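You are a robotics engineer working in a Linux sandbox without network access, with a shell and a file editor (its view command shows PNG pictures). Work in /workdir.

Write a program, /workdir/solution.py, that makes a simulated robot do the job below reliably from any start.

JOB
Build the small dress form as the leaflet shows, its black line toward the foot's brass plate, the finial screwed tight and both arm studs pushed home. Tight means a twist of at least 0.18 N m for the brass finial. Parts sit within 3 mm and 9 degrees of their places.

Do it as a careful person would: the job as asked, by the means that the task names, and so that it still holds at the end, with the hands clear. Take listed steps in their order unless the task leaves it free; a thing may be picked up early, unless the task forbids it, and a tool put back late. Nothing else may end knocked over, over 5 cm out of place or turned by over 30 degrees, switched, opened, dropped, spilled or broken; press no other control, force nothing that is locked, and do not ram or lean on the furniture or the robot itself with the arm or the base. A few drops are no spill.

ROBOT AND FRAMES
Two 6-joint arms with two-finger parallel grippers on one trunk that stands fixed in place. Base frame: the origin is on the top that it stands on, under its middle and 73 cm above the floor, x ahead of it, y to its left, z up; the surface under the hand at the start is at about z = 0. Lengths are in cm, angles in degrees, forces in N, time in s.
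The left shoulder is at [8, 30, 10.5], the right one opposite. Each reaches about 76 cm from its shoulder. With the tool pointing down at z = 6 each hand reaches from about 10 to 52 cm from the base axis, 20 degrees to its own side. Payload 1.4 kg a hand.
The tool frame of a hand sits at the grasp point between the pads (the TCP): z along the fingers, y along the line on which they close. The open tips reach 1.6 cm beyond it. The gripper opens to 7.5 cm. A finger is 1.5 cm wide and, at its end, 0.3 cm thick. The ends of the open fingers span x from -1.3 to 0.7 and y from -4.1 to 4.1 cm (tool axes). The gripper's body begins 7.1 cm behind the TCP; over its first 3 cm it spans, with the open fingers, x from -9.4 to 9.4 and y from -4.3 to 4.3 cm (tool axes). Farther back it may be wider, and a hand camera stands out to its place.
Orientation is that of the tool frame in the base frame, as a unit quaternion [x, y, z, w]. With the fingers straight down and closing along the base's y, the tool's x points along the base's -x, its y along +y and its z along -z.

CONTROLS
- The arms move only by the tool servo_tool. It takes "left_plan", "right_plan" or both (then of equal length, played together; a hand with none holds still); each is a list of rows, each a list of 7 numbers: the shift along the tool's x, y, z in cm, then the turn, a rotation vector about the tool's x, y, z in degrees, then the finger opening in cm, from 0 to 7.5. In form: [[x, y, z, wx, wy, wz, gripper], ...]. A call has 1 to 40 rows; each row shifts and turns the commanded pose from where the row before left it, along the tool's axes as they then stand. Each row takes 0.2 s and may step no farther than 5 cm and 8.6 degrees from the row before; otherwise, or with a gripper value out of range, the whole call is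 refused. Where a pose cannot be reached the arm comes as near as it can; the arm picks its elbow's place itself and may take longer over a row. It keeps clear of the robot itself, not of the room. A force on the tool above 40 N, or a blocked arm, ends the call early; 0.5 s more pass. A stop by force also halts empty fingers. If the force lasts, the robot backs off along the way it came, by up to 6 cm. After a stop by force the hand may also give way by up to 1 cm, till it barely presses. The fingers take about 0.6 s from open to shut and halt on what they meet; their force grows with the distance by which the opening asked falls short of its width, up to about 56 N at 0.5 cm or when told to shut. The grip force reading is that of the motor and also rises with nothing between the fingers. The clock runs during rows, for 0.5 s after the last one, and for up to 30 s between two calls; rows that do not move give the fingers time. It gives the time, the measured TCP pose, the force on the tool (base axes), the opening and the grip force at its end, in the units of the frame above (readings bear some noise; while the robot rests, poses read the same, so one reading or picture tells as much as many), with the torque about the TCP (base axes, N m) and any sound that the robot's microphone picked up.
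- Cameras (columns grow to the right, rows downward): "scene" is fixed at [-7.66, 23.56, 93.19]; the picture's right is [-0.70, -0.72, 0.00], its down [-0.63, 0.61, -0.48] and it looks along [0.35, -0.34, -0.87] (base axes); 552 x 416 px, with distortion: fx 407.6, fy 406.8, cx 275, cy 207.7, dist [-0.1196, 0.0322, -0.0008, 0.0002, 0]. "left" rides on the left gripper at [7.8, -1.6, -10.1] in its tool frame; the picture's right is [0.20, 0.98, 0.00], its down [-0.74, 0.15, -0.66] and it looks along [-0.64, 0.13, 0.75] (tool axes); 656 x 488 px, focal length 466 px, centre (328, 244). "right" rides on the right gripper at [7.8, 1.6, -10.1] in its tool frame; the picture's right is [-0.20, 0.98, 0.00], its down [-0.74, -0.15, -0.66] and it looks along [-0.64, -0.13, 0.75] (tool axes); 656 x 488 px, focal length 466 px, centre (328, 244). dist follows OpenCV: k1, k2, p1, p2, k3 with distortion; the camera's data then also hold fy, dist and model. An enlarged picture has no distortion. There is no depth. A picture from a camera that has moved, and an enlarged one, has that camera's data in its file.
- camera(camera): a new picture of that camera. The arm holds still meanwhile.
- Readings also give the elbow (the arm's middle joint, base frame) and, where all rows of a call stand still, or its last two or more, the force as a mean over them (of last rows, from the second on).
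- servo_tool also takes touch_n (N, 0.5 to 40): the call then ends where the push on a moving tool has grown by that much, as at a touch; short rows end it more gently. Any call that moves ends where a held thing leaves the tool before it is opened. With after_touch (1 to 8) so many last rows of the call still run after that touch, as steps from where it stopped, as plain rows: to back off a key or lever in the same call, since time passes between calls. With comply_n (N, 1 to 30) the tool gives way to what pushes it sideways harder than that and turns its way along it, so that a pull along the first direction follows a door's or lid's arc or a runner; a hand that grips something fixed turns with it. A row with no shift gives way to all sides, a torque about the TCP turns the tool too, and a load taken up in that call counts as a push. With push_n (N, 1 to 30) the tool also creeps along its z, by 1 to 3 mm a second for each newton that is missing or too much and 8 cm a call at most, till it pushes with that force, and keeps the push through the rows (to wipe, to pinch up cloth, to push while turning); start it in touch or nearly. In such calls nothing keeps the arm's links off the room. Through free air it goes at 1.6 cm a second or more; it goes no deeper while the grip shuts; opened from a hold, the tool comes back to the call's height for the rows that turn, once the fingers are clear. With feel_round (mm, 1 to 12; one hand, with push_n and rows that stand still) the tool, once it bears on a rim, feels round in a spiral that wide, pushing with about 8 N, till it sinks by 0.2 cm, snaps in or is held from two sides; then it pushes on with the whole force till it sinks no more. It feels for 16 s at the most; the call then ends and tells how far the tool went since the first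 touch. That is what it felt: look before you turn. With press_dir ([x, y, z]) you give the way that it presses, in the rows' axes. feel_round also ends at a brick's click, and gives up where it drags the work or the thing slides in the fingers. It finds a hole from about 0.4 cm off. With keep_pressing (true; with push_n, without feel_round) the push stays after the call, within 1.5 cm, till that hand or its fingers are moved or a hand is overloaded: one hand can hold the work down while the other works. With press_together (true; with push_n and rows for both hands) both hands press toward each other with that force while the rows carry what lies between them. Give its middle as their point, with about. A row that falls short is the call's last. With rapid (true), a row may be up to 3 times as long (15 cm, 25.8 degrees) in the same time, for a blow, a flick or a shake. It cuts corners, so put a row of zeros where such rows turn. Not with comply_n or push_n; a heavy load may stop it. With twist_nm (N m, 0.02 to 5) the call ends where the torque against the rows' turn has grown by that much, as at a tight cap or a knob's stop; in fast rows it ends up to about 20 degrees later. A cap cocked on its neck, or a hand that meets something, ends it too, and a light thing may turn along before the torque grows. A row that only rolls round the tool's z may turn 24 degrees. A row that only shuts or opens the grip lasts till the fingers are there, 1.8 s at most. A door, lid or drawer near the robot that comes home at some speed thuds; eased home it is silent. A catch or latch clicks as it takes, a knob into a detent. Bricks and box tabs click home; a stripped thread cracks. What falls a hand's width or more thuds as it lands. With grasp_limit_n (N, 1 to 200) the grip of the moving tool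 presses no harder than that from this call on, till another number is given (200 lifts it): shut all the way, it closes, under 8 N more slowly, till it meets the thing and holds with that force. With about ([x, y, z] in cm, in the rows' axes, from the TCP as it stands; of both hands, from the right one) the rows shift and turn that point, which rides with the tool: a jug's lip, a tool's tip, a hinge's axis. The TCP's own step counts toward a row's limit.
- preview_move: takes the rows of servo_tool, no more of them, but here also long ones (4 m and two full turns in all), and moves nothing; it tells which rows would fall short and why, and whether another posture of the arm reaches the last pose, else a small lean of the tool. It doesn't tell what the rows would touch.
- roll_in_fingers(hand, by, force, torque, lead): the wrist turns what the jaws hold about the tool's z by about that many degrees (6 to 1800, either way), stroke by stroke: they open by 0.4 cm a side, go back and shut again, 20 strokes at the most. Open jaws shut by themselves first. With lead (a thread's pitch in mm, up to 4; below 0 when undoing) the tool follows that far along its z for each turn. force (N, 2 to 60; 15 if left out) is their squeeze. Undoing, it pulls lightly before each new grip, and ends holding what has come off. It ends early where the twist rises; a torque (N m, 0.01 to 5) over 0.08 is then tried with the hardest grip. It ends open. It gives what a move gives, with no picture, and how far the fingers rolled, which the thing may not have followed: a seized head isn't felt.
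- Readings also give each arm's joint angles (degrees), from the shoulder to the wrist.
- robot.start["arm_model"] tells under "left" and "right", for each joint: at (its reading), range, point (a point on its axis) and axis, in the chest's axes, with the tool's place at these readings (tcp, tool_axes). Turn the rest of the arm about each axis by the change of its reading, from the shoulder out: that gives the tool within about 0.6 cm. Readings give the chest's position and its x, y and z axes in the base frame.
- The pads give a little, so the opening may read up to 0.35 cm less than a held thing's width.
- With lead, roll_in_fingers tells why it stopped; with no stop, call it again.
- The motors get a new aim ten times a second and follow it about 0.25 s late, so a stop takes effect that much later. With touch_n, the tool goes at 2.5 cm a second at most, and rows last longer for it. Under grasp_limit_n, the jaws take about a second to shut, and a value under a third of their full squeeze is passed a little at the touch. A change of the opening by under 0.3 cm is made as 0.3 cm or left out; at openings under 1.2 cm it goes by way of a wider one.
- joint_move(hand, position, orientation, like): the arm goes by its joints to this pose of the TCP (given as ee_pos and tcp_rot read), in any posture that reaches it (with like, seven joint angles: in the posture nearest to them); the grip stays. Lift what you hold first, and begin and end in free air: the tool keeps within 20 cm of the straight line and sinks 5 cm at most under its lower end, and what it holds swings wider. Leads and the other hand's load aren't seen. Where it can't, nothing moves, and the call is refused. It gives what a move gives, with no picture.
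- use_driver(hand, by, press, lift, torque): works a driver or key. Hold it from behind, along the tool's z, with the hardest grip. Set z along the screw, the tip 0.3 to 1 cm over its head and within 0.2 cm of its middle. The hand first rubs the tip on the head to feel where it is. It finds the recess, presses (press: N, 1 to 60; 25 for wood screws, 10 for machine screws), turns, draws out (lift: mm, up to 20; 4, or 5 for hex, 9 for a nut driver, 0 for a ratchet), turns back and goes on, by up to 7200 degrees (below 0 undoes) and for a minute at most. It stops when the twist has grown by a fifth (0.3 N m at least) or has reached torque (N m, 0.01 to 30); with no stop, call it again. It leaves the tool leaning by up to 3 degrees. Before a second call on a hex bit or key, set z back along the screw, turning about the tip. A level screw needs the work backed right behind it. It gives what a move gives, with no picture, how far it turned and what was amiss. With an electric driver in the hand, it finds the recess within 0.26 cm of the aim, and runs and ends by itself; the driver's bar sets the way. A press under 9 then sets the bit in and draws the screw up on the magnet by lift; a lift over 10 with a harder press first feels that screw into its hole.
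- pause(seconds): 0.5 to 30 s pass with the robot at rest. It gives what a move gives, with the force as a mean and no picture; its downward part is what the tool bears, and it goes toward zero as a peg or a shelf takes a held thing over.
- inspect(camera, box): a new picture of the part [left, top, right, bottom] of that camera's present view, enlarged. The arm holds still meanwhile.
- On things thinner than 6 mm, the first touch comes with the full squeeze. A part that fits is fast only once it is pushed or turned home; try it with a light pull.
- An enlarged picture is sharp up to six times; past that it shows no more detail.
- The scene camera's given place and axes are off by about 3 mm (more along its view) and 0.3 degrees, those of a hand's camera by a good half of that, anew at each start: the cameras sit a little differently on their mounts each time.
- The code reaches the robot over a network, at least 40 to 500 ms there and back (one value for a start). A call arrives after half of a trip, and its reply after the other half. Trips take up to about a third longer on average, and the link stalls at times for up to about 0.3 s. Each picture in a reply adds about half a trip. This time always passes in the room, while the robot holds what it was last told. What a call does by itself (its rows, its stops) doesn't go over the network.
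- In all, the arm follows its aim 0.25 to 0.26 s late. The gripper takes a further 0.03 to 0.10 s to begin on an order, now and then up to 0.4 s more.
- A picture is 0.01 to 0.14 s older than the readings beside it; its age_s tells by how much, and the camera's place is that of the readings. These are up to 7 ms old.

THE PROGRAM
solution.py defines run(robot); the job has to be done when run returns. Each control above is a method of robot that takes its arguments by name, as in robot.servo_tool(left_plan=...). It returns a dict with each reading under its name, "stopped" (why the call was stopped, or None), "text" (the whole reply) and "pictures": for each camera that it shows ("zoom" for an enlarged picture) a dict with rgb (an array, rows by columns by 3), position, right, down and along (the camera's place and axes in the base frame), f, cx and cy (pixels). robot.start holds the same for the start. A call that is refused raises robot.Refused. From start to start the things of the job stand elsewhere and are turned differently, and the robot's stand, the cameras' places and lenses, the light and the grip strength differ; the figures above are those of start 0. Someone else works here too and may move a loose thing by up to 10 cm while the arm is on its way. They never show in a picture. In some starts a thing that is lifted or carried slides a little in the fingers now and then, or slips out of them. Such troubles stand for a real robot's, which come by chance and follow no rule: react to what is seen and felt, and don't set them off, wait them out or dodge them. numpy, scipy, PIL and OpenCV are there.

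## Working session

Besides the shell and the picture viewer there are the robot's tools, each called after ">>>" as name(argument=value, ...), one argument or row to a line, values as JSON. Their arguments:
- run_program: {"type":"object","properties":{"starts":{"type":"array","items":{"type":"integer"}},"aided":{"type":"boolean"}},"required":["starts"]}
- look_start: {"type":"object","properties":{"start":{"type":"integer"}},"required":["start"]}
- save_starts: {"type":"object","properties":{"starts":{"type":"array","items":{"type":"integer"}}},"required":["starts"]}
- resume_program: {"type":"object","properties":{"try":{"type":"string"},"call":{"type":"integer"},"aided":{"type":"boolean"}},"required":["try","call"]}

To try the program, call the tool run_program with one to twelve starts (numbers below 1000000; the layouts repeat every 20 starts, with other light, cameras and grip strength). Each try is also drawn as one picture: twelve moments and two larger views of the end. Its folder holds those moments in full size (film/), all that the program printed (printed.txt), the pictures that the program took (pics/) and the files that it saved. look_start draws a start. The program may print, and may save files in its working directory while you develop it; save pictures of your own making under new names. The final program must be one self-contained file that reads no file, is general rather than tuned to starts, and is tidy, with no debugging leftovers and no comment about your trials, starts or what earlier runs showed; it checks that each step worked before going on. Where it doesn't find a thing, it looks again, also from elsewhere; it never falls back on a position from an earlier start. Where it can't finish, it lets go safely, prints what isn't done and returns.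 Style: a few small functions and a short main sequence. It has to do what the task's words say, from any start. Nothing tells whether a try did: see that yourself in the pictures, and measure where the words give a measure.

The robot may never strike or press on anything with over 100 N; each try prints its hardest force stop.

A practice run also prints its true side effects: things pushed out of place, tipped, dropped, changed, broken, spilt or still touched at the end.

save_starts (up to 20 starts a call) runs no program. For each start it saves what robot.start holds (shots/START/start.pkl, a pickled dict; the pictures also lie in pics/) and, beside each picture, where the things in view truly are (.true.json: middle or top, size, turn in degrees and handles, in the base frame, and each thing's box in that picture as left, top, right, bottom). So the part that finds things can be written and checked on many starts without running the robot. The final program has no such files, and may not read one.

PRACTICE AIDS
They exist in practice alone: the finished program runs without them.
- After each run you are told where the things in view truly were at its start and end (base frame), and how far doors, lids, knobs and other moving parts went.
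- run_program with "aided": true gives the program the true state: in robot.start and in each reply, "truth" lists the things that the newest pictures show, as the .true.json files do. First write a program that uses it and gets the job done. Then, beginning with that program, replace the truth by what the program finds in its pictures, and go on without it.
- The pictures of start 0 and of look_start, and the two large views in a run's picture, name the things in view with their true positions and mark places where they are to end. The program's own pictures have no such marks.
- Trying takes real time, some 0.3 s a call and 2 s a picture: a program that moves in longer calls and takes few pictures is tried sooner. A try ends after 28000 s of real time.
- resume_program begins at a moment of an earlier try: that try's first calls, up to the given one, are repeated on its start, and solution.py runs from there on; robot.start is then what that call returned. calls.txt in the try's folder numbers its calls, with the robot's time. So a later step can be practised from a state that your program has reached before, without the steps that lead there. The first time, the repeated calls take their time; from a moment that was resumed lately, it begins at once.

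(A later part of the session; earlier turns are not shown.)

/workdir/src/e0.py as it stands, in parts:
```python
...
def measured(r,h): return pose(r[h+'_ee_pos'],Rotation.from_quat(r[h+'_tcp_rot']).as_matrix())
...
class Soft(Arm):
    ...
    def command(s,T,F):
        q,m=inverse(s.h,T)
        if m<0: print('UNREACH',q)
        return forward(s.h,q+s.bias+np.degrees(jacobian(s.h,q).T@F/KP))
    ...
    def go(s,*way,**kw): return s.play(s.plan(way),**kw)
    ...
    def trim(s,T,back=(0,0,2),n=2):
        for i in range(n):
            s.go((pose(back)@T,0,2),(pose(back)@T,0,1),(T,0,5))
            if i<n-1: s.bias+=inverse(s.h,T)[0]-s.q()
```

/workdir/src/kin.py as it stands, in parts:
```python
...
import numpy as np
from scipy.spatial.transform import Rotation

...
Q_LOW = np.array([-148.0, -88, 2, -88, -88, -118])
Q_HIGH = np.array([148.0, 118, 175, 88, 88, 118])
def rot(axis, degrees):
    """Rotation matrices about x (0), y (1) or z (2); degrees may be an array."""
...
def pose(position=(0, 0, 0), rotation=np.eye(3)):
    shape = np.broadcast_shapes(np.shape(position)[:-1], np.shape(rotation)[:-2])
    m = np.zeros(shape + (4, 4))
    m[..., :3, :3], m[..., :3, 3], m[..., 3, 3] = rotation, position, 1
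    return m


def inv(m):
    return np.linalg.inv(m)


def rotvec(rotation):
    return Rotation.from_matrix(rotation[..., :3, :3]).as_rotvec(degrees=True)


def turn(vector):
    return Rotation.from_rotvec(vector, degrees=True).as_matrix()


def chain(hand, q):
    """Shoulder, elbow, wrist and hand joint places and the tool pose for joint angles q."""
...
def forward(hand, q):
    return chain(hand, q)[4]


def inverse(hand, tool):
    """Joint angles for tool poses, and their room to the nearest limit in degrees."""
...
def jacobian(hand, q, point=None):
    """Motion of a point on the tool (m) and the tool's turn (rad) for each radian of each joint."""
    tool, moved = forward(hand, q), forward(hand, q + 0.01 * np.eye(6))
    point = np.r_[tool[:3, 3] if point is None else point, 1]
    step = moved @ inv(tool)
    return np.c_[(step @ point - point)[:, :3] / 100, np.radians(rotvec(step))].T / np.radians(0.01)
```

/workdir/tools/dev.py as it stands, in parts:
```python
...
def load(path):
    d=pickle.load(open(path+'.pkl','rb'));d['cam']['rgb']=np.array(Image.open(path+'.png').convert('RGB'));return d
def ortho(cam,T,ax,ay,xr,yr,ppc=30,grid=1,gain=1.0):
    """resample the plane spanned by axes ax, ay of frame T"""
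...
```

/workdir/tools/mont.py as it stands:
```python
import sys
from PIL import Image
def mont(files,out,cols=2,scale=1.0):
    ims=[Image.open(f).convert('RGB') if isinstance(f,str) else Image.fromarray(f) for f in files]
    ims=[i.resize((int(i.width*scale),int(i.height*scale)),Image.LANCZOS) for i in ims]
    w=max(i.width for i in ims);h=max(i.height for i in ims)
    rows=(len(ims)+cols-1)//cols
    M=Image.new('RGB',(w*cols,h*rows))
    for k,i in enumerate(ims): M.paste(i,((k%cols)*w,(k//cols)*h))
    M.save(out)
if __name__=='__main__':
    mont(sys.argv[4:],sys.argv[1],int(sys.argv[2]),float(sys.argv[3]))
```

```bash
cd /workdir
python3 - <<'E'
exec(open('tools/dev.py').read())
hs=np.arange(0,130,2.)
for th,z in [(40,30),(45,29),(45,31),(45,33),(55,28),(65,28),(80,28),(45,18),(65,18),(65,7),(45,22),(70,22),(45,2),(0,2),(0,10),(15,10)]:
    o=[]
    for r in range(16,66,4):
        T=pose([6+r,-30,z],rot(2,hs)@rot(1,180-th));m=inverse('right',T)[1]>4
        o.append(f'{hs[m].min():.0f}-{hs[m].max():.0f}' if m.any() else '-')
    print(f'{th:3d}{z:3d}',' '.join(f'{x:>7}' for x in o))
print('      ',' '.join(f'{x:7d}' for x in range(16,66,4)))
E
```

```text
 40 30       -    0-20    0-30    0-36    0-38    0-36    0-32       -       -       -       -       -       -
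 45 29    0-18    0-30    0-40    0-44    0-48    0-48    0-46    0-38    0-10       -       -       -       -
 45 31    0-10    0-24    0-34    0-38    0-42    0-42    0-38    0-24       -       -       -       -       -
 45 33       -    0-16    0-26    0-32    0-34    0-34    0-28       -       -       -       -       -       -
 55 28    0-22    0-38    0-46    0-52    0-56    0-58    0-58    0-56    0-46    0-32       -       -       -
 65 28    0-20    0-38    0-48    0-54    0-58    0-60    0-62    0-62    0-56    0-48    0-38    0-18       -
 80 28     0-6    0-34    0-46    0-54    0-58    0-62    0-64    0-66    0-66    0-62    0-58    0-48    0-34
 45 18    0-46    0-60    0-66    0-72    0-72    0-72    0-72    0-68    0-62    0-48    0-28       -       -
 65 18    0-28    0-50    0-60    0-66    0-68    0-70    0-72    0-70    0-70    0-64    0-58    0-48    0-32
 65  7   14-46    0-60    0-66    0-72    0-76    0-78    0-80    0-80    0-78    0-74    0-68    0-60    0-48
 45 22    0-36    0-50    0-58    0-62    0-64    0-64    0-64    0-60    0-52    0-34       -       -       -
 70 22    0-20    0-42    0-52    0-60    0-64    0-66    0-68    0-68    0-68    0-62    0-56    0-46    0-32
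 45  2    0-76    0-82    0-86    0-90    0-92    0-94    0-94    0-94    0-88    0-76    0-62    0-46    0-20
  0  2   0-128   0-124   0-122   0-122   0-120   0-120   0-118   0-118  66-118       -       -       -       -
  0 10   0-128   0-124   0-122   0-122   0-120   0-120  24-118  92-118       -       -       -       -       -
 15 10   0-112   0-112   0-112   0-112   0-112   0-112   0-106    0-86    0-36       -       -       -       -
            16      20      24      28      32      36      40      44      48      52      56      60      64
```

```bash
cd /workdir
python3 - <<'E'
exec(open('tools/dev.py').read())
import os
ims=[]
for n in ['neck_section','turned_stem','brass_finial']:
  for s in (3,4,7,10,12,17):
    d=load(f'runs/004_start{s}/{n}');t=d['t'];c=d['cam']
    v=np.array(t['centre'])-c['position'];v/=np.linalg.norm(v);x=np.cross(v,[0,0,1]);x/=np.linalg.norm(x)
    T=pose(t['centre'],np.c_[x,np.cross(x,v),-v])
    im=ortho(c,T,0,1,(-2.8,2.8),(-3,3),55,grid=1);cv2.putText(im,f"az{(np.degrees(np.arctan2(-v[1],-v[0]))-t['yaw'])%360:.0f} el{np.degrees(np.arcsin(-v[2])):.0f}",(20,30),0,.5,(255,255,255));ims.append(im)
mont(ims,'v/m1.png',6)
E
```

```text
(no output)
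```

View /workdir/v/m1.png

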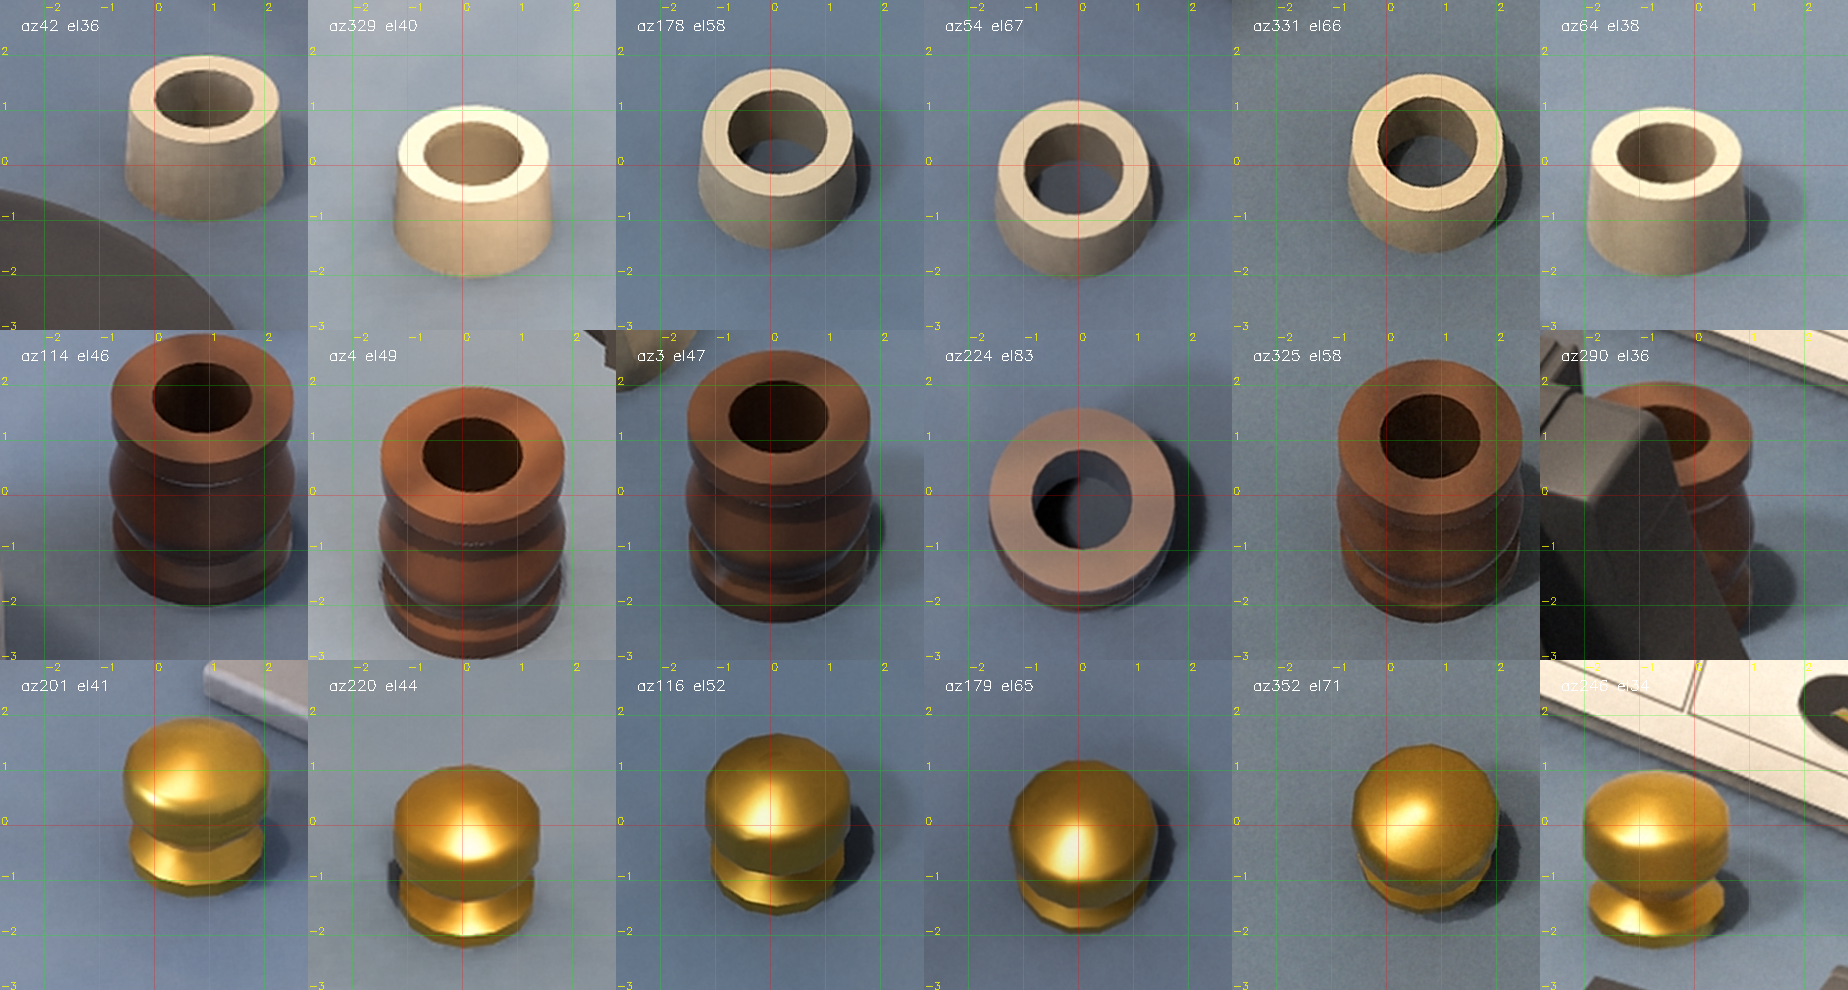

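```bash
cd /workdir; python3 - <<'E'
exec(open('tools/dev.py').read())
ims=[]
st=pickle.load(open('shots/15/start.pkl','rb'));c=st['pictures']['left'];T=measured(st,'left')
for s in(1,-1): ims.append(ortho(c,T@pose([0,s*3.75,0]),0,2,(-10,2),(-8,3),50,gain=1.6))
d=load('runs/004_start15/parts_holder');t=d['t']
ims.append(ortho(d['cam'],pose([*t['centre'][:2],.6],rot(2,t['yaw'])),0,1,(-7,7),(-7,7),40))
for s in (3,7,12): ims.append(load(f'runs/004_start{s}/parts_holder')['cam']['rgb'])
mont(ims,'v/m1.png',3)
import json
for s in (0,):
    d=pickle.load(open(f'shots/{s}/start.pkl','rb'));c=json.load(open('runs/002_start0/pics/001_zoom.json'));c={k:np.array(v) for k,v in c.items()}
    T=pose([62,-1,0],rot(2,-93))
    for u,z in [((77,201),26.5),((396,30),26.5),((235,404),0.2),((486,234),0.2)]:
        v=c['along']+c['right']*(u[0]-c['cx'])/c['f']+c['down']*(u[1]-c['cy'])/c['f'];P=c['position']+v*(z-c['position'][2])/v[2];print(inv(T)@[*P,1])
E
```

```text
Traceback (most recent call last):
  File "<stdin>", line 7, in <module>
  File "<string>", line 5, in load
FileNotFoundError: [Errno 2] No such file or directory: 'runs/004_start3/parts_holder.pkl'
```

View /workdir/v/m1.png

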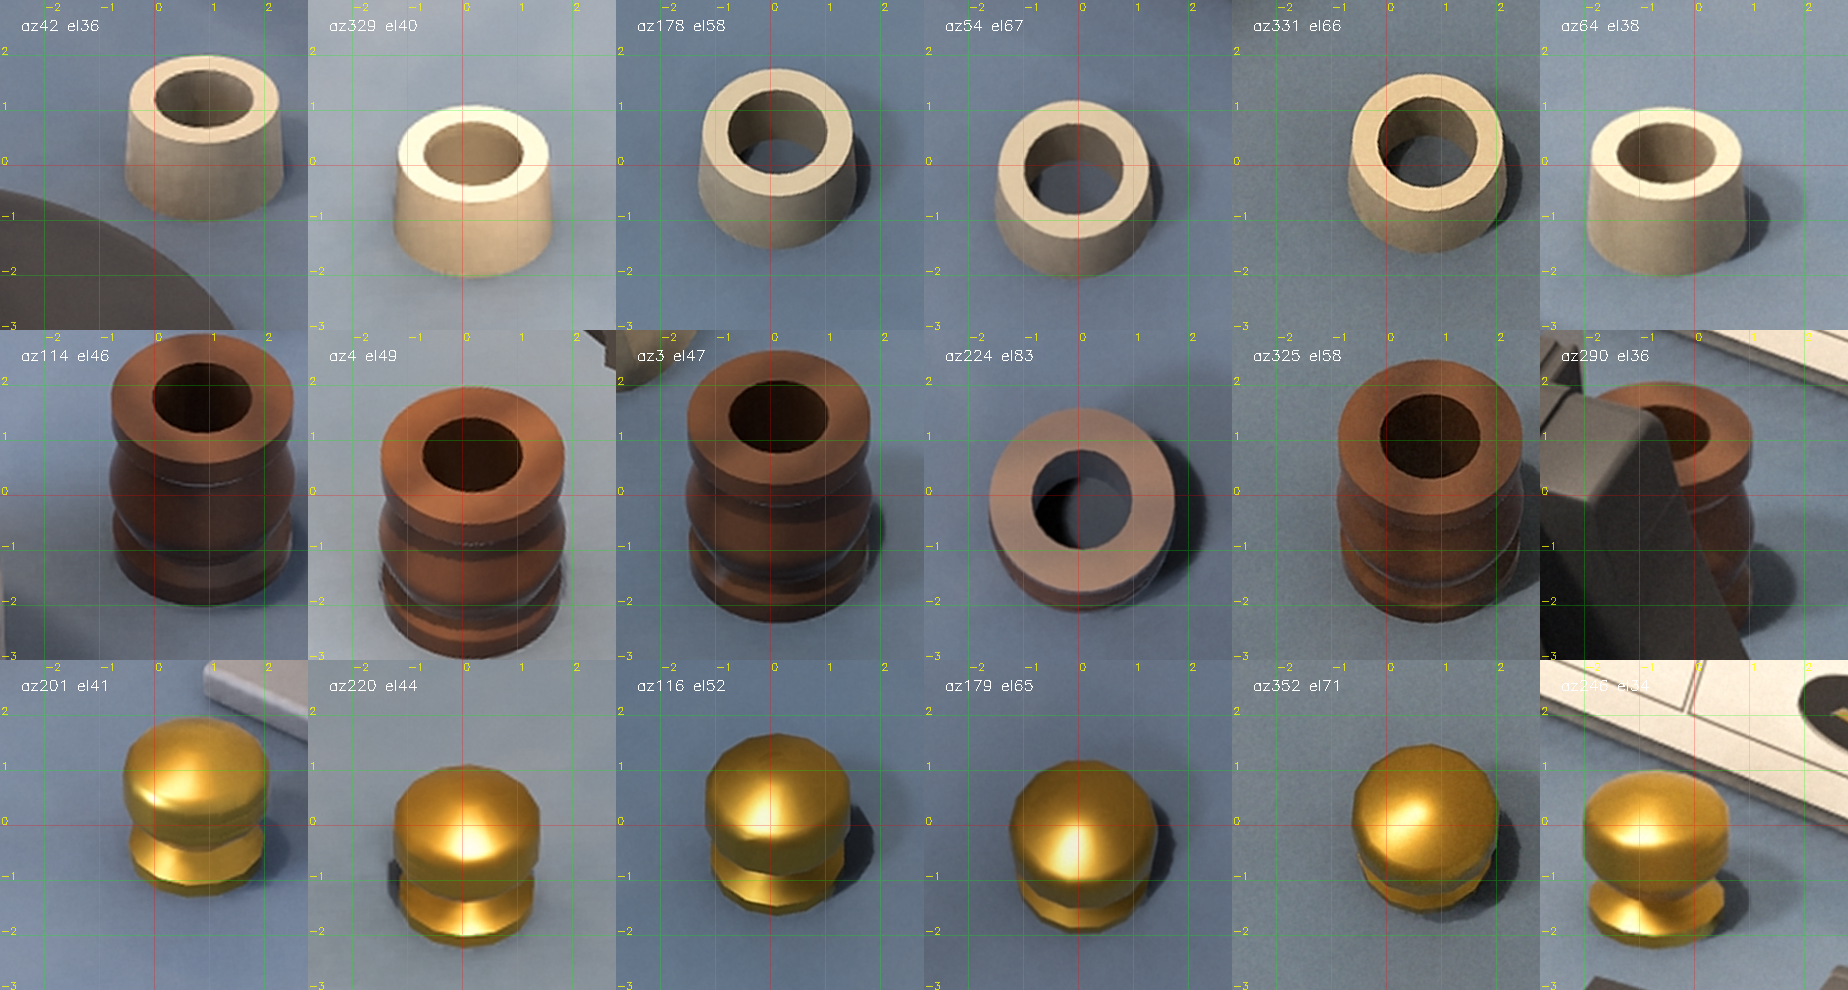

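```bash
cd /workdir; ls runs/004*/parts_holder.png
python3 - <<'E'
exec(open('tools/dev.py').read())
ims=[]
st=pickle.load(open('shots/15/start.pkl','rb'));c=st['pictures']['left'];T=measured(st,'left')
for s in(1,): ims.append(ortho(c,T@pose([0,s*3.75,0]),0,2,(-10,2),(-8,3),50,gain=1.6))
d=load('runs/004_start15/parts_holder');t=d['t']
ims.append(ortho(d['cam'],pose([*t['centre'][:2],.6],rot(2,t['yaw'])),0,1,(-7,7),(-7,7),40))
ims.append(load(f'runs/004_start4/parts_holder')['cam']['rgb'])
mont(ims,'v/m1.png',3)
import json
c=json.load(open('runs/002_start0/pics/001_zoom.json'));c={k:np.array(v) for k,v in c.items()}
T=pose([62,-1,0],rot(2,-93))
for u,z in [((77,201),26.5),((396,30),26.5),((235,404),0.2),((486,234),0.2)]:
    v=c['along']+c['right']*(u[0]-c['cx'])/c['f']+c['down']*(u[1]-c['cy'])/c['f'];P=c['position']+v*(z-c['position'][2])/v[2];print(inv(T)@[*P,1])
E
```

```text
runs/004_start15/parts_holder.png
runs/004_start17/parts_holder.png
runs/004_start4/parts_holder.png
runs/004_start5/parts_holder.png
[-20.89   6.04  26.5    1.  ]
[21.29  5.83 26.5   1.  ]
[-20.61  -9.2    0.2    1.  ]
[21.49 -8.98  0.2   1.  ]
```

View /workdir/v/m1.png

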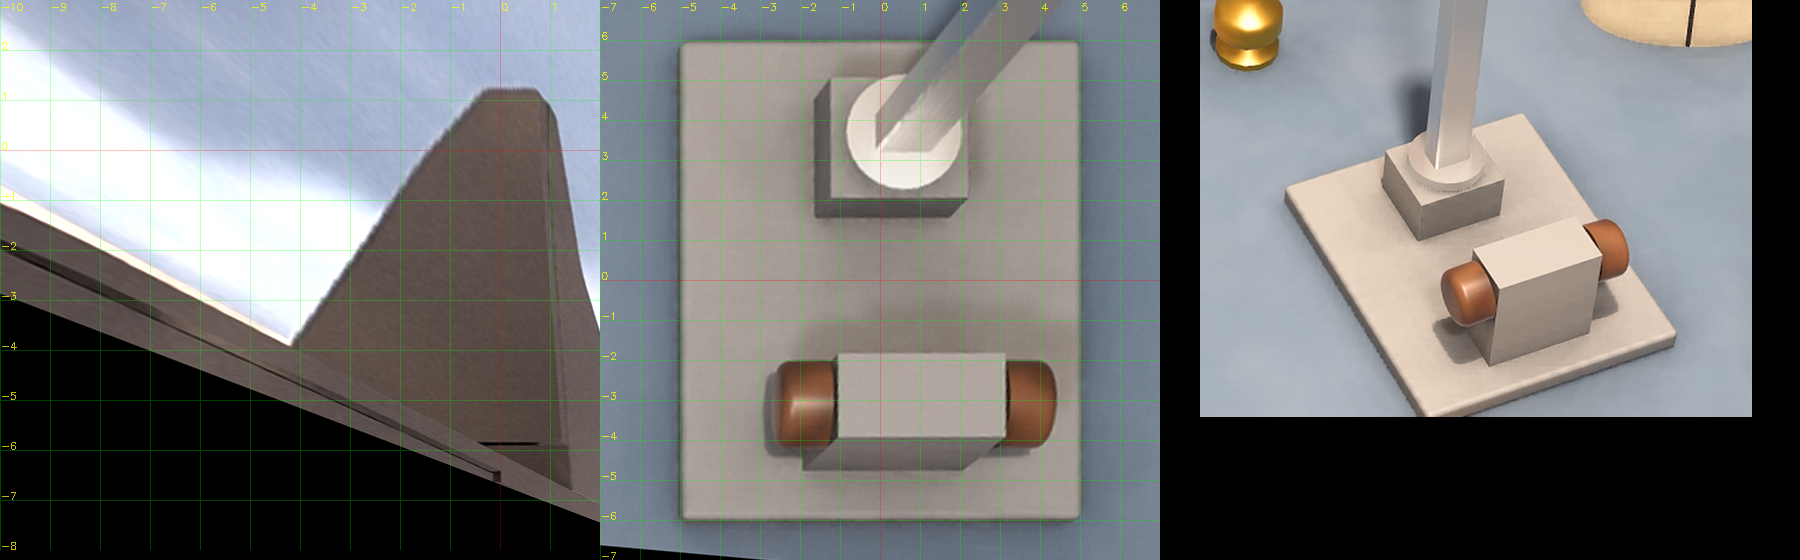

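```bash
cd /workdir
cat > src/arm.py <<'E'


# ---------------------------------------------------------------- free space

# Upright blocks that bound each thing: middle x, y, half length, half width, corner radius, bottom, top.
BLOCKS = {
    "foot": [(0, 0, 6.8, 6.8, 6.8, 0, 1.2), (0, 0, 1.75, 1.55, 0, 0, 3.4)],
    "column": [(0, 0, 0.7, 0.5, 0, 0, 25.3), (0, 0, 1.4, 1.4, 1.4, 2, 2.4)],
    "holder": [(0, 0, 5, 6, 0, 0, 0.8), (0, 3, 1.7, 1.5, 0, 0, 2.9), (0, -3.9, 2, 1, 0, 0, 5)],
    "stem": [(0, 0, 1.65, 1.65, 1.65, 0, 3.8)],
    "hem plate": [(0, 0, 4.4, 2.9, 2.7, 0, 0.8)],
    "hip": [(0, 0, 4.35, 2.9, 2.7, 0, 3.6)],
    "waist": [(0, 0, 4, 2.65, 2.5, 0, 3.2)],
    "rib": [(0, 0, 3.6, 2.5, 2.4, 0, 2)],
    "bust": [(0, -0.2, 4, 2.8, 2.5, 0, 2.6)],
    "shoulder": [(0, 0, 4, 2.55, 2.3, 0, 2.4), (0, 0, 2.5, 1.7, 1.6, 0, 3.4)],
    "neck": [(0, 0, 1.4, 1.4, 1.4, 0, 1.7)],
    "neck plate": [(0, 0, 1.65, 1.65, 1.65, 0, 0.8)],
    "finial": [(0, 0, 1.35, 1.35, 1.35, 0, 2.7)],
    "stud 1": [(0, 0, 1.05, 1.05, 1.05, 0, 1.25), (0, 0, 0.35, 0.35, 0.35, -1.55, 0)],
    "stud 2": [(0, 0, 1.05, 1.05, 1.05, 0, 1.25), (0, 0, 0.35, 0.35, 0.35, -1.55, 0)],
}
ROBOT_BLOCKS = [(0, 0, 5.5, 5.5, 5.5, 0, 14), (-8, 0, 10, 3.5, 3.5, 0, 90),
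                (6, 30, 5, 5, 5, 0, 15), (6, -30, 5, 5, 5, 0, 15),
                (6, 30, 3.8, 10, 0, 0, 0.6), (6, -30, 3.8, 10, 0, 0, 0.6)]
# Balls that fill a finger (y from its pad outward) and the gripper's body: x, y, z, radius.
FINGER_BALLS = np.array([
    (-0.1, 0.1, 1.0, 0.6), (-0.1, 0.1, 0, 0.7), (-1.2, 0.1, 0, 0.6), (-0.2, 0.2, -1.4, 0.8), (-2.1, 0.2, -1.4, 0.7),
    (-0.4, 0.6, -3, 1.0), (-3.0, 0.6, -3, 1.0), (-0.7, 1.2, -5.3, 1.4), (-3, 1.2, -5.3, 1.4), (-5.5, 1.2, -5.3, 1.4),
    (-8.2, 1.2, -6.6, 1.5), (-0.7, 1.2, -8, 1.5), (-4.4, 1.2, -8, 1.5), (-8.2, 1.2, -8.5, 1.5)])
BODY_BALLS = np.array([(x, y, -8.8, 1.8) for x in (-1, -4.4, -7.8) for y in (-2.8, 0, 2.8)] + [(-4.4, 0, -12.5, 3.4)])
TRAVEL_ROOM = 2.0
RANDOM = np.random.default_rng(0)


def apply(frames, points):
    return np.asarray(points, float) @ np.swapaxes(frames[..., :3, :3], -1, -2) + frames[..., None, :3, 3]


def hand_balls(hand, opening):
    side = 1 if hand == "right" else -1
    finger = FINGER_BALLS + [0, opening / 2, 0, 0]
    stalk = np.linspace((-1, 0.4 * side, -12.6, 0.8), (7, 1.6 * side, -11.4, 0.8), 5)
    return np.vstack([finger, finger * [1, -1, 1, 1], BODY_BALLS, stalk, [(8.7, 1.8 * side, -11.1, 1.8)]])


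def thing_balls(name):
    balls = []
    for x, y, a, b, corner, low, high in BLOCKS[name]:
        radius = min(b, (high - low) / 2)
        angle = np.linspace(0, 2 * np.pi, 1 if a - radius < 0.3 else int(6 + 2 * a), endpoint=False)
        for z in np.linspace(low + radius, high - radius, int((high - low) / 2) + 1):
            balls += [(x + (a - radius) * np.cos(t), y + (b - radius) * np.sin(t), z, radius) for t in angle]
    return np.array(balls)


def link_balls(hand, q):
    """Middles of the balls that fill an arm's links; the first four are the upper arm's."""
    shoulder, elbow, wrist, root, _ = chain(hand, q)
    plane = rot(2, q[..., 0])
    knee = elbow + plane @ rot(1, q[..., 1:3].sum(-1)) @ [-6.0, 0, 3]
    motor = root + plane @ rot(1, q[..., 1:4].sum(-1)) @ [-5.5, 0, 0]
    upper = [shoulder + (elbow - shoulder) * t for t in (0.2, 0.45, 0.7, 1)]
    fore = [knee + (wrist - knee) * t for t in (0, 0.25, 0.5, 0.75, 1)]
    return np.stack(upper + fore + [root, motor], -2), np.array([4, 4, 4, 5, 4.5, 3.8, 3.8, 3.8, 4.5, 4, 4])


def block_distance(points, block):
    x, y, a, b, corner, low, high = block
    dx, dy = np.abs(points[..., 0] - x) - a + corner, np.abs(points[..., 1] - y) - b + corner
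    flat = np.hypot(np.maximum(dx, 0), np.maximum(dy, 0)) + np.minimum(np.maximum(dx, dy), 0) - corner
    dz = np.maximum(points[..., 2] - high, low - points[..., 2])
    return np.hypot(np.maximum(flat, 0), np.maximum(dz, 0)) + np.minimum(np.maximum(flat, dz), 0)


def leaflet_distance(points):
    """Distance from the leaning leaflet and from the wall behind it."""
    y, z = points[..., 1], points[..., 2]
    board = np.maximum(block_distance(points, (0, 0, 21, 9.7, 0, 0, 26.5)), 0.495 * z - 0.869 * (y + 9.7))
    return np.minimum(board, 14 - y)


def free_space(places, points, skip=()):
    """Distance of points from the robot's fixed parts and from the things at their places."""
    room = np.min([block_distance(points, block) for block in ROBOT_BLOCKS], 0)
    for name, place in places.items():
        if name not in skip:
            local = (points - place[:3, 3]) @ place[:3, :3]
            near = [leaflet_distance(local)] if name == "leaflet" else [block_distance(local, b) for b in BLOCKS[name]]
            room = np.minimum(room, np.min(near, 0))
    return room


# ---------------------------------------------------------------- arms

class Trouble(Exception):
    """A step did not work out."""


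def tool_pose(position, heading, tilt, lean=0.0):
    """The tool with its fingers swung up from straight down by tilt, toward heading."""
    return pose(position, rot(2, heading) @ rot(0, lean) @ rot(1, 180 - np.asarray(tilt)))


def between(a, b, shares):
    step = inv(a) @ b
    shares = np.asarray(shares)[:, None]
    return a @ pose(step[:3, 3] * shares, turn(rotvec(step) * shares))


def gap(a, b):
    step = inv(a) @ b
    return np.linalg.norm(step[..., :3, 3], axis=-1), np.linalg.norm(rotvec(step), axis=-1)


def heading_of(frame):
    return np.degrees(np.arctan2(frame[..., 1, 0], frame[..., 0, 0]))


def wrap(degrees, period=360):
    return (degrees + period / 2) % period - period / 2


class Arm:
    """One arm, moved in true tool poses. Its joints are springs, so a force is asked for as a bend of them."""

    GAINS = np.array([80.0, 80, 80, 10, 10, 10])

    def __init__(self, robot, hand, places):
        self.robot, self.hand, self.places = robot, hand, places
        self.other = None
        self.reply = robot.start
        self.opening = self.width
        self.offset = np.eye(4)
        self.mount = None
        self.held, self.hold, self.weight = None, None, 0.0
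        self.bias, self.force = np.zeros(6), np.zeros(6)
        self.command = self.aim = self.read

    @property
    def read(self):
        turned = Rotation.from_quat(self.reply[self.hand + "_tcp_rot"]).as_matrix()
        return pose(self.reply[self.hand + "_ee_pos"], turned)

    @property
    def tool(self):
        return self.read @ self.offset

    @property
    def width(self):
        return self.reply[self.hand + "_grip_width"]

    def joints(self, tools):
        return inverse(self.hand, tools @ inv(self.offset))

    def tool_at(self, q):
        return forward(self.hand, q) @ self.offset

    def balls(self, q, opening=None):
        """Middles and radii of balls that fill the links, the hand and its load."""
        balls = hand_balls(self.hand, self.width if opening is None else opening)
        if self.held:
            load = thing_balls(self.held)
            balls = np.vstack([balls, np.c_[apply(self.hold, load[:, :3]), load[:, 3]]])
        links, radii = link_balls(self.hand, q)
        return np.concatenate([links, apply(self.tool_at(q), balls[:, :3])], -2), np.r_[radii, balls[:, 3]]

    def room(self, q, opening=None, skip=(), low=False, alone=False):
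        """Least gap to anything for each posture; low lets the fingertips and the load reach the table."""
        points, radii = self.balls(q, opening)
        room = (free_space(self.places, points[:, 2:], (self.held, *skip)) - radii[2:]).min(1)
        height = points[..., 2] - radii
        if low:
            height = height + 3.0 * (apply(inv(self.tool_at(q)), points)[..., 2] > -4.5)
        own = np.linalg.norm(points[:, 11:, None] - points[:, None, :4], axis=-1) - radii[11:, None] - radii[:4]
        room = np.min([room, height.min(1), own.min((1, 2))], 0)
        if alone:
            return room
        others, sizes = self.other.balls(self.other.joints(self.other.tool)[0])
        apart = cdist(points.reshape(-1, 3), others).reshape(len(q), -1, len(others)) - sizes
        return np.minimum(room, (apart.min(2) - radii).min(1) - 1.0)

    def fits(self, tools, room=0.5, spare=5.0, **how):
        """Which of the tool poses are in reach and clear of everything."""
        q, reach = self.joints(tools)
        good = reach > spare
        if good.any():
            good[good] = self.room(q[good], **how) > room
        return good

    def anchor(self):
        """Make the robot's commanded pose known again by sending it to where the arm stands."""
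        q = np.clip(inverse(self.hand, self.read)[0], Q_LOW + 1, Q_HIGH - 1)
        self.command = forward(self.hand, q)
        quaternion = Rotation.from_matrix(self.command[:3, :3]).as_quat()
        try:
            self.reply = self.robot.joint_move(hand=self.hand, position=self.command[:3, 3].tolist(),
                                               orientation=quaternion.tolist())
        except self.robot.Refused:
            self.command = self.read
        self.aim, self.bias, self.force = self.command @ self.offset, np.zeros(6), np.zeros(6)

    def rows(self, commands):
        rows, last = [], self.command
        for command in commands:
            shift, angle = gap(last, command)
            count = int(max(shift / 4.9, angle / 8.4)) + 1
            for step in between(last, command, np.arange(1, count + 1) / count):
                row = inv(last) @ step
                rows.append(([*row[:3, 3].tolist(), *rotvec(row).tolist(), float(self.opening)], step))
                last = step
        return rows

    def play(self, commands, **options):
        rows = self.rows(commands)
        for first in range(0, len(rows), 40):
            plan, ends = zip(*rows[first:first + 40])
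            self.reply = self.other.reply = self.robot.servo_tool(**{self.hand + "_plan": list(plan)}, **options)
            self.command = pose(ends[-1][:3, 3], turn(rotvec(ends[-1])))
            dev_reply(self)  #dev
            if self.reply["stopped"] or "short" in self.reply["text"]:
                why = self.reply["stopped"] or "a move fell short"
                self.anchor()
                raise Trouble(f"{self.hand} arm: {why}")

    def bent(self, q, force):
        """The command that holds the arm at q while the tool bears its load and gives this force."""
        torque = jacobian(self.hand, q).T @ (force + [0, 0, self.weight, 0, 0, 0])
        return forward(self.hand, np.clip(q + self.bias + np.degrees(torque / self.GAINS), Q_LOW + 1, Q_HIGH - 1))

    def course(self, legs):
        commands = []
        for tool, force, count in legs:
            force = np.r_[force, np.zeros(6)][:6]
            shift, angle = gap(self.aim, tool)
            shares = np.linspace(0, 1, max(count, int(shift / 2.5) + 1, int(angle / 6) + 1) + 1)[1:]
            q, reach = self.joints(between(self.aim, tool, shares))
            if reach.min() < -3:
                raise Trouble(f"the {self.hand} arm cannot reach along that line")
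            commands += [self.bent(a, self.force + (force - self.force) * s) for a, s in zip(q, shares)]
            self.aim, self.force = tool, force
        return commands

    def go(self, *legs):
        """Move along straight legs, each a tool pose, the force to give there and the least number of rows."""
        self.play(self.course(legs))

    def shift(self, by, rows=3):
        self.go((pose(by) @ self.aim, 0, rows))

    def settle(self, tool, back=(0, 0, 1.5), within=0.15, tries=3):
        """Come in to a pose from one side until the readings agree; the joints' friction then repeats."""
        for attempt in range(tries):
            if attempt:
                self.bias = np.clip(self.bias + self.joints(tool)[0] - self.joints(self.tool)[0], -5, 5)
            self.go((pose(back) @ tool, 0, 2), (pose(back) @ tool, 0, 1), (tool, 0, 4))
            shift, angle = gap(tool, self.tool)
            if shift < within and angle < 6 * within:
                return

    def jaws(self, opening, force=200.0):
        self.opening = min(opening, 7.5)
        self.play([self.command], grasp_limit_n=force)

    def passable(self, a, b, ends, upright):
        q = np.linspace(a, b, int(np.abs(a - b).max() / 2.5) + 2)
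        if self.held and (self.tool_at(q) @ self.hold @ np.r_[upright[0], 0])[:, 2].min() < upright[1]:
            return False
        need = np.min([room - 0.2 + 0.06 * np.abs(q - end).max(1) for end, room in ends], 0)
        need = np.minimum(need, TRAVEL_ROOM)
        return all((self.room(q[k::4]) > need[k::4]).all() for k in (1, 3, 2, 0) if k < len(q))

    def route(self, goal):
        """Postures that lead clear of everything from here to the goal, by two random trees."""
        start = self.joints(self.aim)[0]
        ends = list(zip((start, goal), self.room(np.array([start, goal]))))
        upright = None
        if self.held:
            up = (self.aim @ self.hold)[2, :3]
            last = (self.tool_at(goal) @ self.hold)[2, :3] @ up
            upright = up, min(last - 0.05, 0.97 if self.weight > 5 else 0.8)
        if self.passable(start, goal, ends, upright):
            return [start, goal]
        trees = [[start]], [[goal]]
        for attempt in range(60):
            q = start + (goal - start) * RANDOM.uniform(-0.2, 1.2, (30, 1)).clip(0, 1)
            jolt = RANDOM.normal(size=(30, 6)) * [15, 20, 20, 10, 5, 8] * min(0.6 + attempt / 12, 2.5)
            jolt[:, 3] -= jolt[:, 1] + jolt[:, 2]
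            q = np.clip(q + jolt, Q_LOW + [4, 4, 36, 4, 12, 4], Q_HIGH - [4, 4, 4, 4, 12, 4])
            q = q[(self.room(q) > TRAVEL_ROOM) & (np.abs(self.joints(self.tool_at(q))[0] - q).max(1) < 1)]
            for node in q[:8]:
                paths = []
                for tree in trees:
                    near = [tree[0]] + sorted(tree[1:], key=lambda path: np.linalg.norm(path[-1] - node))[:2]
                    path = next((p for p in near if self.passable(p[-1], node, ends, upright)), None)
                    if path:
                        tree.append(path + [node])
                        paths.append(path)
                if len(paths) == 2:
                    return paths[0] + [node] + paths[1][::-1]
        raise Trouble(f"no free way for the {self.hand} arm")

    def travel(self, tool):
        """Go to a tool pose round whatever is in the way."""
        way = self.route(self.joints(tool)[0])
        self.bias, self.force = np.zeros(6), np.zeros(6)
        commands = []
        for a, b in zip(way, way[1:]):
            poses = forward(self.hand, np.linspace(a, b, 11))
            shift, angle = gap(poses[:-1], poses[1:])
            count = int(10 * max(shift.max() / 4.2, angle.max() / 7.5) * (1.4 if self.held else 1)) + 3
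            pace = np.minimum(np.minimum(np.arange(1, count + 1), np.arange(count, 0, -1)), 3)
            commands += [self.bent(a + (b - a) * s, self.force) for s in np.cumsum(pace) / pace.sum()]
        self.aim = tool
        self.play(commands)
E
sed -i 's/^from scipy.spatial.transform import Rotation/from scipy.optimize import least_squares\nfrom scipy.spatial import ConvexHull\nfrom scipy.spatial.distance import cdist\nfrom scipy.spatial.transform import Rotation/' src/kin.py
cat > src/dv.py <<'E'
import pickle,time
from PIL import Image
np.set_printoptions(precision=2,suppress=True,linewidth=200)
NAMES={'black foot':'foot','turned stem':'stem','brass finial':'finial','dress form leaflet':'leaflet','parts holder':'holder'}
def tname(t): return NAMES.get(t['name'],t['name'].replace(' section',''))
def tpose(t):
    n=tname(t);return pose(t['centre'],rot(2,t['yaw']))@pose([0,.2 if n=='bust' else 0,-t['size'][2]/2])
def truths(r): return {tname(t):tpose(t) for t in r.get('truth',[]) if 'stud' not in t['name']}
def tr(r,n): return [(t['centre'],t['yaw'],t['tilt']) for t in r.get('truth',[]) if tname(t)==n]
def extra(r): return [l for l in r['text'].split('\n') if not l.startswith(('left_','right_','chest','t:','left joints','right joints'))]
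def dev_reply(a):
    e=extra(a.reply)
    if e: print('   !',a.hand,a.reply.get('t'),e)
def proj(c,P):
    d=np.asarray(P,float)-c['position'];z=d@c['along'];x=d@c['right']/z;y=d@c['down']/z
    if 'dist' in c:
        k=c['dist'];r2=x*x+y*y;g=1+k[0]*r2+k[1]*r2*r2;x,y=x*g,y*g
    return np.stack([c['cx']+c['f']*x,c['cy']+c.get('fy',c['f'])*y],-1),z
def snap(robot,name,cam,box=None,**extra):
    r=robot.camera(camera=cam) if box is None else robot.inspect(camera=cam,box=[int(b) for b in box])
    p=r['pictures'][cam if box is None else 'zoom']
    Image.fromarray(p['rgb']).save(name+'.png')
    pickle.dump(dict(cam={k:v for k,v in p.items() if k!='rgb'},r={k:v for k,v in r.items() if k!='pictures'},**extra),open(name+'.pkl','wb'))
    return r
def mount0(h):
    s=1 if h=='right' else -1
    M=np.array([[-.2*s,.98,0],[-.74,-.15*s,-.66],[-.64,-.13*s,.755]]).T
    return pose([7.8,1.6*s,-10.1],Rotation.from_matrix(M).as_matrix())
def rise(a):
    a.opening=1.0
    piv=np.array([0.6,0,-8.]);T0=a.aim;P=apply(T0,piv)[0];path=[];tilt=0;az=a.joints(T0)[0][0]
    for dz in np.arange(2,21,2.0):
        while True:
            T=pose(P+[0,0,dz],rot(2,az)@rot(1,-tilt)@rot(2,-az)@T0[:3,:3])@pose(-piv)
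            if a.joints(T)[1]>2 or tilt>60:break
            tilt+=0.5
        path.append((T,0,1))
    a.go(*path)
def arms(robot,places):
    L,R=Arm(robot,'left',places),Arm(robot,'right',places);L.other,R.other=R,L
    return L,R
E
cat > src/x8.py <<'E'
def run(robot):
    places=truths(robot.start);L,R=arms(robot,places)
    for a in(L,R): a.anchor();rise(a);a.jaws(7.5)
    rest=lambda a:a.travel(a.tool_at(np.array([0,-50,120,10,0,0.])))
    for a in(L,R): rest(a)
    last=None
    for n in ['hip','bust','shoulder','hem plate','stem','rib','waist','neck','neck plate','finial','foot','holder']:
        P=places[n];h=BLOCKS[n][-1][-1]
        for tag,az0,el0 in [('side',90,5),('end',0,5),('obl',40,35)]:
            if tag=='end' and n in('stem','neck','neck plate','finial','hem plate'): continue
            best=None
            for a in(L,R):
                N=4000;hd=RANDOM.uniform(-180,180,N);th=RANDOM.uniform(0,50,N);d=RANDOM.uniform(19,24,N)+(6 if n in('foot','holder') else 0)
                T=tool_pose([0,0,0],hd,th);C=T@mount0(a.hand);v=C[:,:3,2]
                T[:,:3,3]=P[:3,3]+[0,0,h/2]-v*d[:,None]-C[:,:3,3];C=T@mount0(a.hand)
                az=np.degrees(np.arctan2(v[:,1],v[:,0]))-heading_of(P);el=-np.degrees(np.arcsin(v[:,2]))
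                cost=np.abs(wrap(az-az0,180))*(0.01 if BLOCKS[n][0][2]<2 else .5)+np.abs(el-el0)
                ok=a.joints(T)[1]>5;T,C,cost,v,d=T[ok],C[ok],cost[ok],v[ok],d[ok]
                if not len(T): continue
                ray=C[:,None,:3,3]+v[:,None]*(d[:,None]*np.linspace(0,1,15))[...,None]
                ok=(free_space(places,ray,(n,'column') if n=='holder' else (n,)).min(1)>1)&a.fits(T,room=1.2,alone=True)
                if ok.any():
                    i=np.argmin(np.where(ok,cost,1e9));c=cost[i]+(0 if a is last else 2)
                    if best is None or c<best[0]: best=c,a,T[i]
            if best is None: print('none',n,tag);continue
            c,a,T=best
            if last is not None and last is not a: rest(last)
            t0=time.time()
            try: a.travel(T)
            except Trouble as e: print(e);continue
            last=a;print(n,tag,a.hand,round(c),round(time.time()-t0,1))
            w=170 if n in('foot','holder') else 140 if BLOCKS[n][0][2]>2 else 90
            snap(robot,n.replace(' ','_')+'_'+tag,a.hand,[328-w,244-w*.744,328+w,244+w*.744],P=P,read=a.read,hand=a.hand)
E
cat src/kin.py src/arm.py src/dv.py src/x8.py > solution.py
```

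```text
(no output)
```

>>> run_program(
  starts=[0,18],
  aided=true,
)

```text
start 0: the program ran to its end; ended at 201 s after 77 calls; force stops 0; side effects: none; picture: runs/013_start0/film.png
truly, at the start (base frame, cm): black foot middle [30.9, -14.8, 1.7], turned -86.0 degrees; column middle [44.6, -30.4, 13.5], turned -88.0 degrees; turned stem middle [32.9, 1.0, 1.9], turned -143.0 degrees; hem plate middle [18.3, 0.6, 0.4], turned 5.0 degrees; hip section middle [43.9, -0.6, 1.8], turned -45.0 degrees; waist section middle [49.5, -47.7, 1.6], turned 113.0 degrees; rib section middle [15.9, -17.2, 1.0], turned 27.0 degrees; bust section middle [12.7, 15.7, 1.3], turned -77.0 degrees; shoulder section middle [28.2, 21.3, 1.7], turned -120.0 degrees; neck section middle [47.9, -18.8, 0.9], turned 86.0 degrees; neck plate middle [34.4, -46.6, 0.4], turned -144.0 degrees; arm stud middle [37.7, -28.7, 4.0], turned 92.0 degrees; arm stud middle [37.9, -32.4, 4.0], turned 92.0 degrees; brass finial middle [64.4, -28.1, 1.4], turned 100.0 degrees; dress form leaflet middle [62.0, -1.0, 13.3], turned -93.0 degrees; parts holder middle [41.6, -30.5, 2.5], turned -88.0 degrees
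truly, at the end (base frame, cm): black foot middle [38.1, -14.1, 1.7], turned -84.0 degrees; column middle [45.8, -29.8, 13.5], turned -85.0 degrees; turned stem middle [32.9, 1.0, 1.9], turned -143.0 degrees; hem plate middle [18.3, 0.6, 0.4], turned 5.0 degrees; hip section middle [43.9, -0.6, 1.8], turned -45.0 degrees; waist section middle [49.5, -47.7, 1.6], turned 113.0 degrees; rib section middle [15.9, -17.2, 1.0], turned 27.0 degrees; shoulder section middle [28.2, 21.3, 1.7], turned -120.0 degrees; neck section middle [47.9, -18.8, 0.9], turned 86.0 degrees; neck plate middle [34.4, -46.6, 0.4], turned -144.0 degrees; arm stud middle [38.9, -28.7, 4.0], turned 140.0 degrees; arm stud middle [39.2, -32.4, 4.0], turned 35.0 degrees; brass finial middle [64.4, -28.1, 1.4], turned 100.0 degrees; parts holder middle [42.9, -30.2, 2.5], turned -85.0 degrees; dress form leaflet middle [62.0, -1.0, 13.3], turned -93.0 degrees
hip side right 7 1.4
hip end left 12 1.4
hip obl left 1 1.7
   ! left 36.7 ["left hand out of reach, approached as far as the arm can: row 19 (row 19: the arm would meet the robot's body; short by 0.7 cm and 1.0 degrees)"]
left arm: a move fell short
bust end right 10 1.7
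bust obl right 0 1.6
   ! left 62.8 ["left hand out of reach, approached as far as the arm can: row 18 (row 18: the arm would meet the robot's body; short by 0.5 cm and 1.0 degrees)"]
left arm: a move fell short
shoulder end right 6 1.8
shoulder obl right 2 1.7
hem plate side right 11 1.3
hem plate obl right 0 1.8
stem side right 3 1.6
stem obl right 0 2.7
rib side left 16 1.8
rib end left 17 1.9
rib obl left 1 1.4
waist side right 8 1.8
waist end right 17 1.7
waist obl right 0 1.2
neck side right 8 3.1
neck obl right 0 1.5
neck plate side right 11 2.4
neck plate obl right 0 2.2
finial side right 7 2.4
finial obl right 5 0.8
   ! left 165.1 ["left hand out of reach, approached as far as the arm can: row 20 (row 20: the arm would meet the robot's body; short by 0.8 cm and 1.0 degrees)"]
left arm: a move fell short
foot end right 7 2.3
   ! right 187.5 ['the right upper arm leant on something, up to 19 N']
foot obl right 0 6.6
   ! right 193.8 ['the right upper arm leant on something, up to 18 N']
holder side right 3 2.5
   ! right 197.9 ['right hand out of reach, approached as far as the arm can: row 15 (row 15: the arm would meet the other arm; short by 1.2 cm and 2.0 degrees)', 'the right upper arm leant on something, up to 4 N']
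right arm: a move fell short
holder obl right 0 1.6

start 18: the program ran to its end; ended at 192 s after 76 calls; force stops 0; side effects: none; picture: runs/013_start18/film.png
truly, at the start (base frame, cm): black foot middle [18.3, -7.7, 1.7], turned -122.0 degrees; column middle [44.5, -15.5, 13.5], turned -63.0 degrees; turned stem middle [32.3, 0.3, 1.9], turned 105.0 degrees; hem plate middle [26.6, 14.1, 0.4], turned -95.0 degrees; hip section middle [43.2, 33.4, 1.8], turned 95.0 degrees; waist section middle [17.1, -25.9, 1.6], turned -27.0 degrees; rib section middle [45.0, 2.3, 1.0], turned -45.0 degrees; bust section middle [28.7, 33.8, 1.3], turned -20.0 degrees; shoulder section middle [44.9, 20.1, 1.7], turned 58.0 degrees; neck section middle [38.0, -48.6, 0.9], turned -133.0 degrees; neck plate middle [36.5, -35.6, 0.4], turned -23.0 degrees; arm stud middle [37.5, -16.9, 4.0], turned 117.0 degrees; arm stud middle [39.2, -20.2, 4.0], turned 117.0 degrees; brass finial middle [59.1, -37.7, 1.4], turned 146.0 degrees; parts holder middle [41.8, -16.8, 2.5], turned -63.0 degrees; dress form leaflet middle [63.2, 0.7, 13.3], turned -91.0 degrees
truly, at the end (base frame, cm): black foot middle [18.3, -7.7, 1.7], turned -122.0 degrees; column middle [44.5, -15.5, 13.5], turned -63.0 degrees; turned stem middle [32.3, 0.3, 1.9], turned 105.0 degrees; hip section middle [43.2, 33.4, 1.8], turned 95.0 degrees; waist section middle [17.1, -25.9, 1.6], turned -27.0 degrees; rib section middle [45.0, 2.3, 1.0], turned -45.0 degrees; bust section middle [28.7, 33.8, 1.3], turned -20.0 degrees; shoulder section middle [44.9, 20.1, 1.7], turned 58.0 degrees; neck section middle [38.0, -48.6, 0.9], turned -133.0 degrees; neck plate middle [36.5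, -35.6, 0.4], turned -23.0 degrees; arm stud middle [37.5, -16.9, 4.0], turned 117.0 degrees; arm stud middle [39.2, -20.2, 4.0], turned 117.0 degrees; brass finial middle [59.1, -37.7, 1.4], turned 146.0 degrees; parts holder middle [41.8, -16.8, 2.5], turned -63.0 degrees; dress form leaflet middle [63.2, 0.7, 13.3], turned -91.0 degrees
hip side left 8 1.3
hip end left 10 2.0
hip obl left 1 2.8
bust side left 8 2.2
bust end left 8 2.8
bust obl left 4 2.0
shoulder side left 6 1.9
shoulder end left 8 2.3
shoulder obl left 1 2.5
hem plate side right 13 2.1
hem plate obl right 1 2.8
stem side right 2 1.7
stem obl right 0 3.3
rib side right 9 2.5
rib end left 9 1.3
rib obl left 2 1.6
waist side left 6 2.9
waist end left 25 1.9
waist obl left 30 1.8
neck side right 9 1.3
neck obl right 0 1.4
neck plate side right 10 2.1
neck plate obl right 0 0.8
finial side right 5 1.3
finial obl right 0 1.4
   ! left 165.3 ["left hand out of reach, approached as far as the arm can: row 14 (row 14: the arm would meet the robot's body; short by 1.6 cm and 3.0 degrees)"]
left arm: a move fell short
foot end left 4 1.7
foot obl left 2 1.3
holder side right 4 1.3
holder end right 4 2.0
holder obl right 1 1.1
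```

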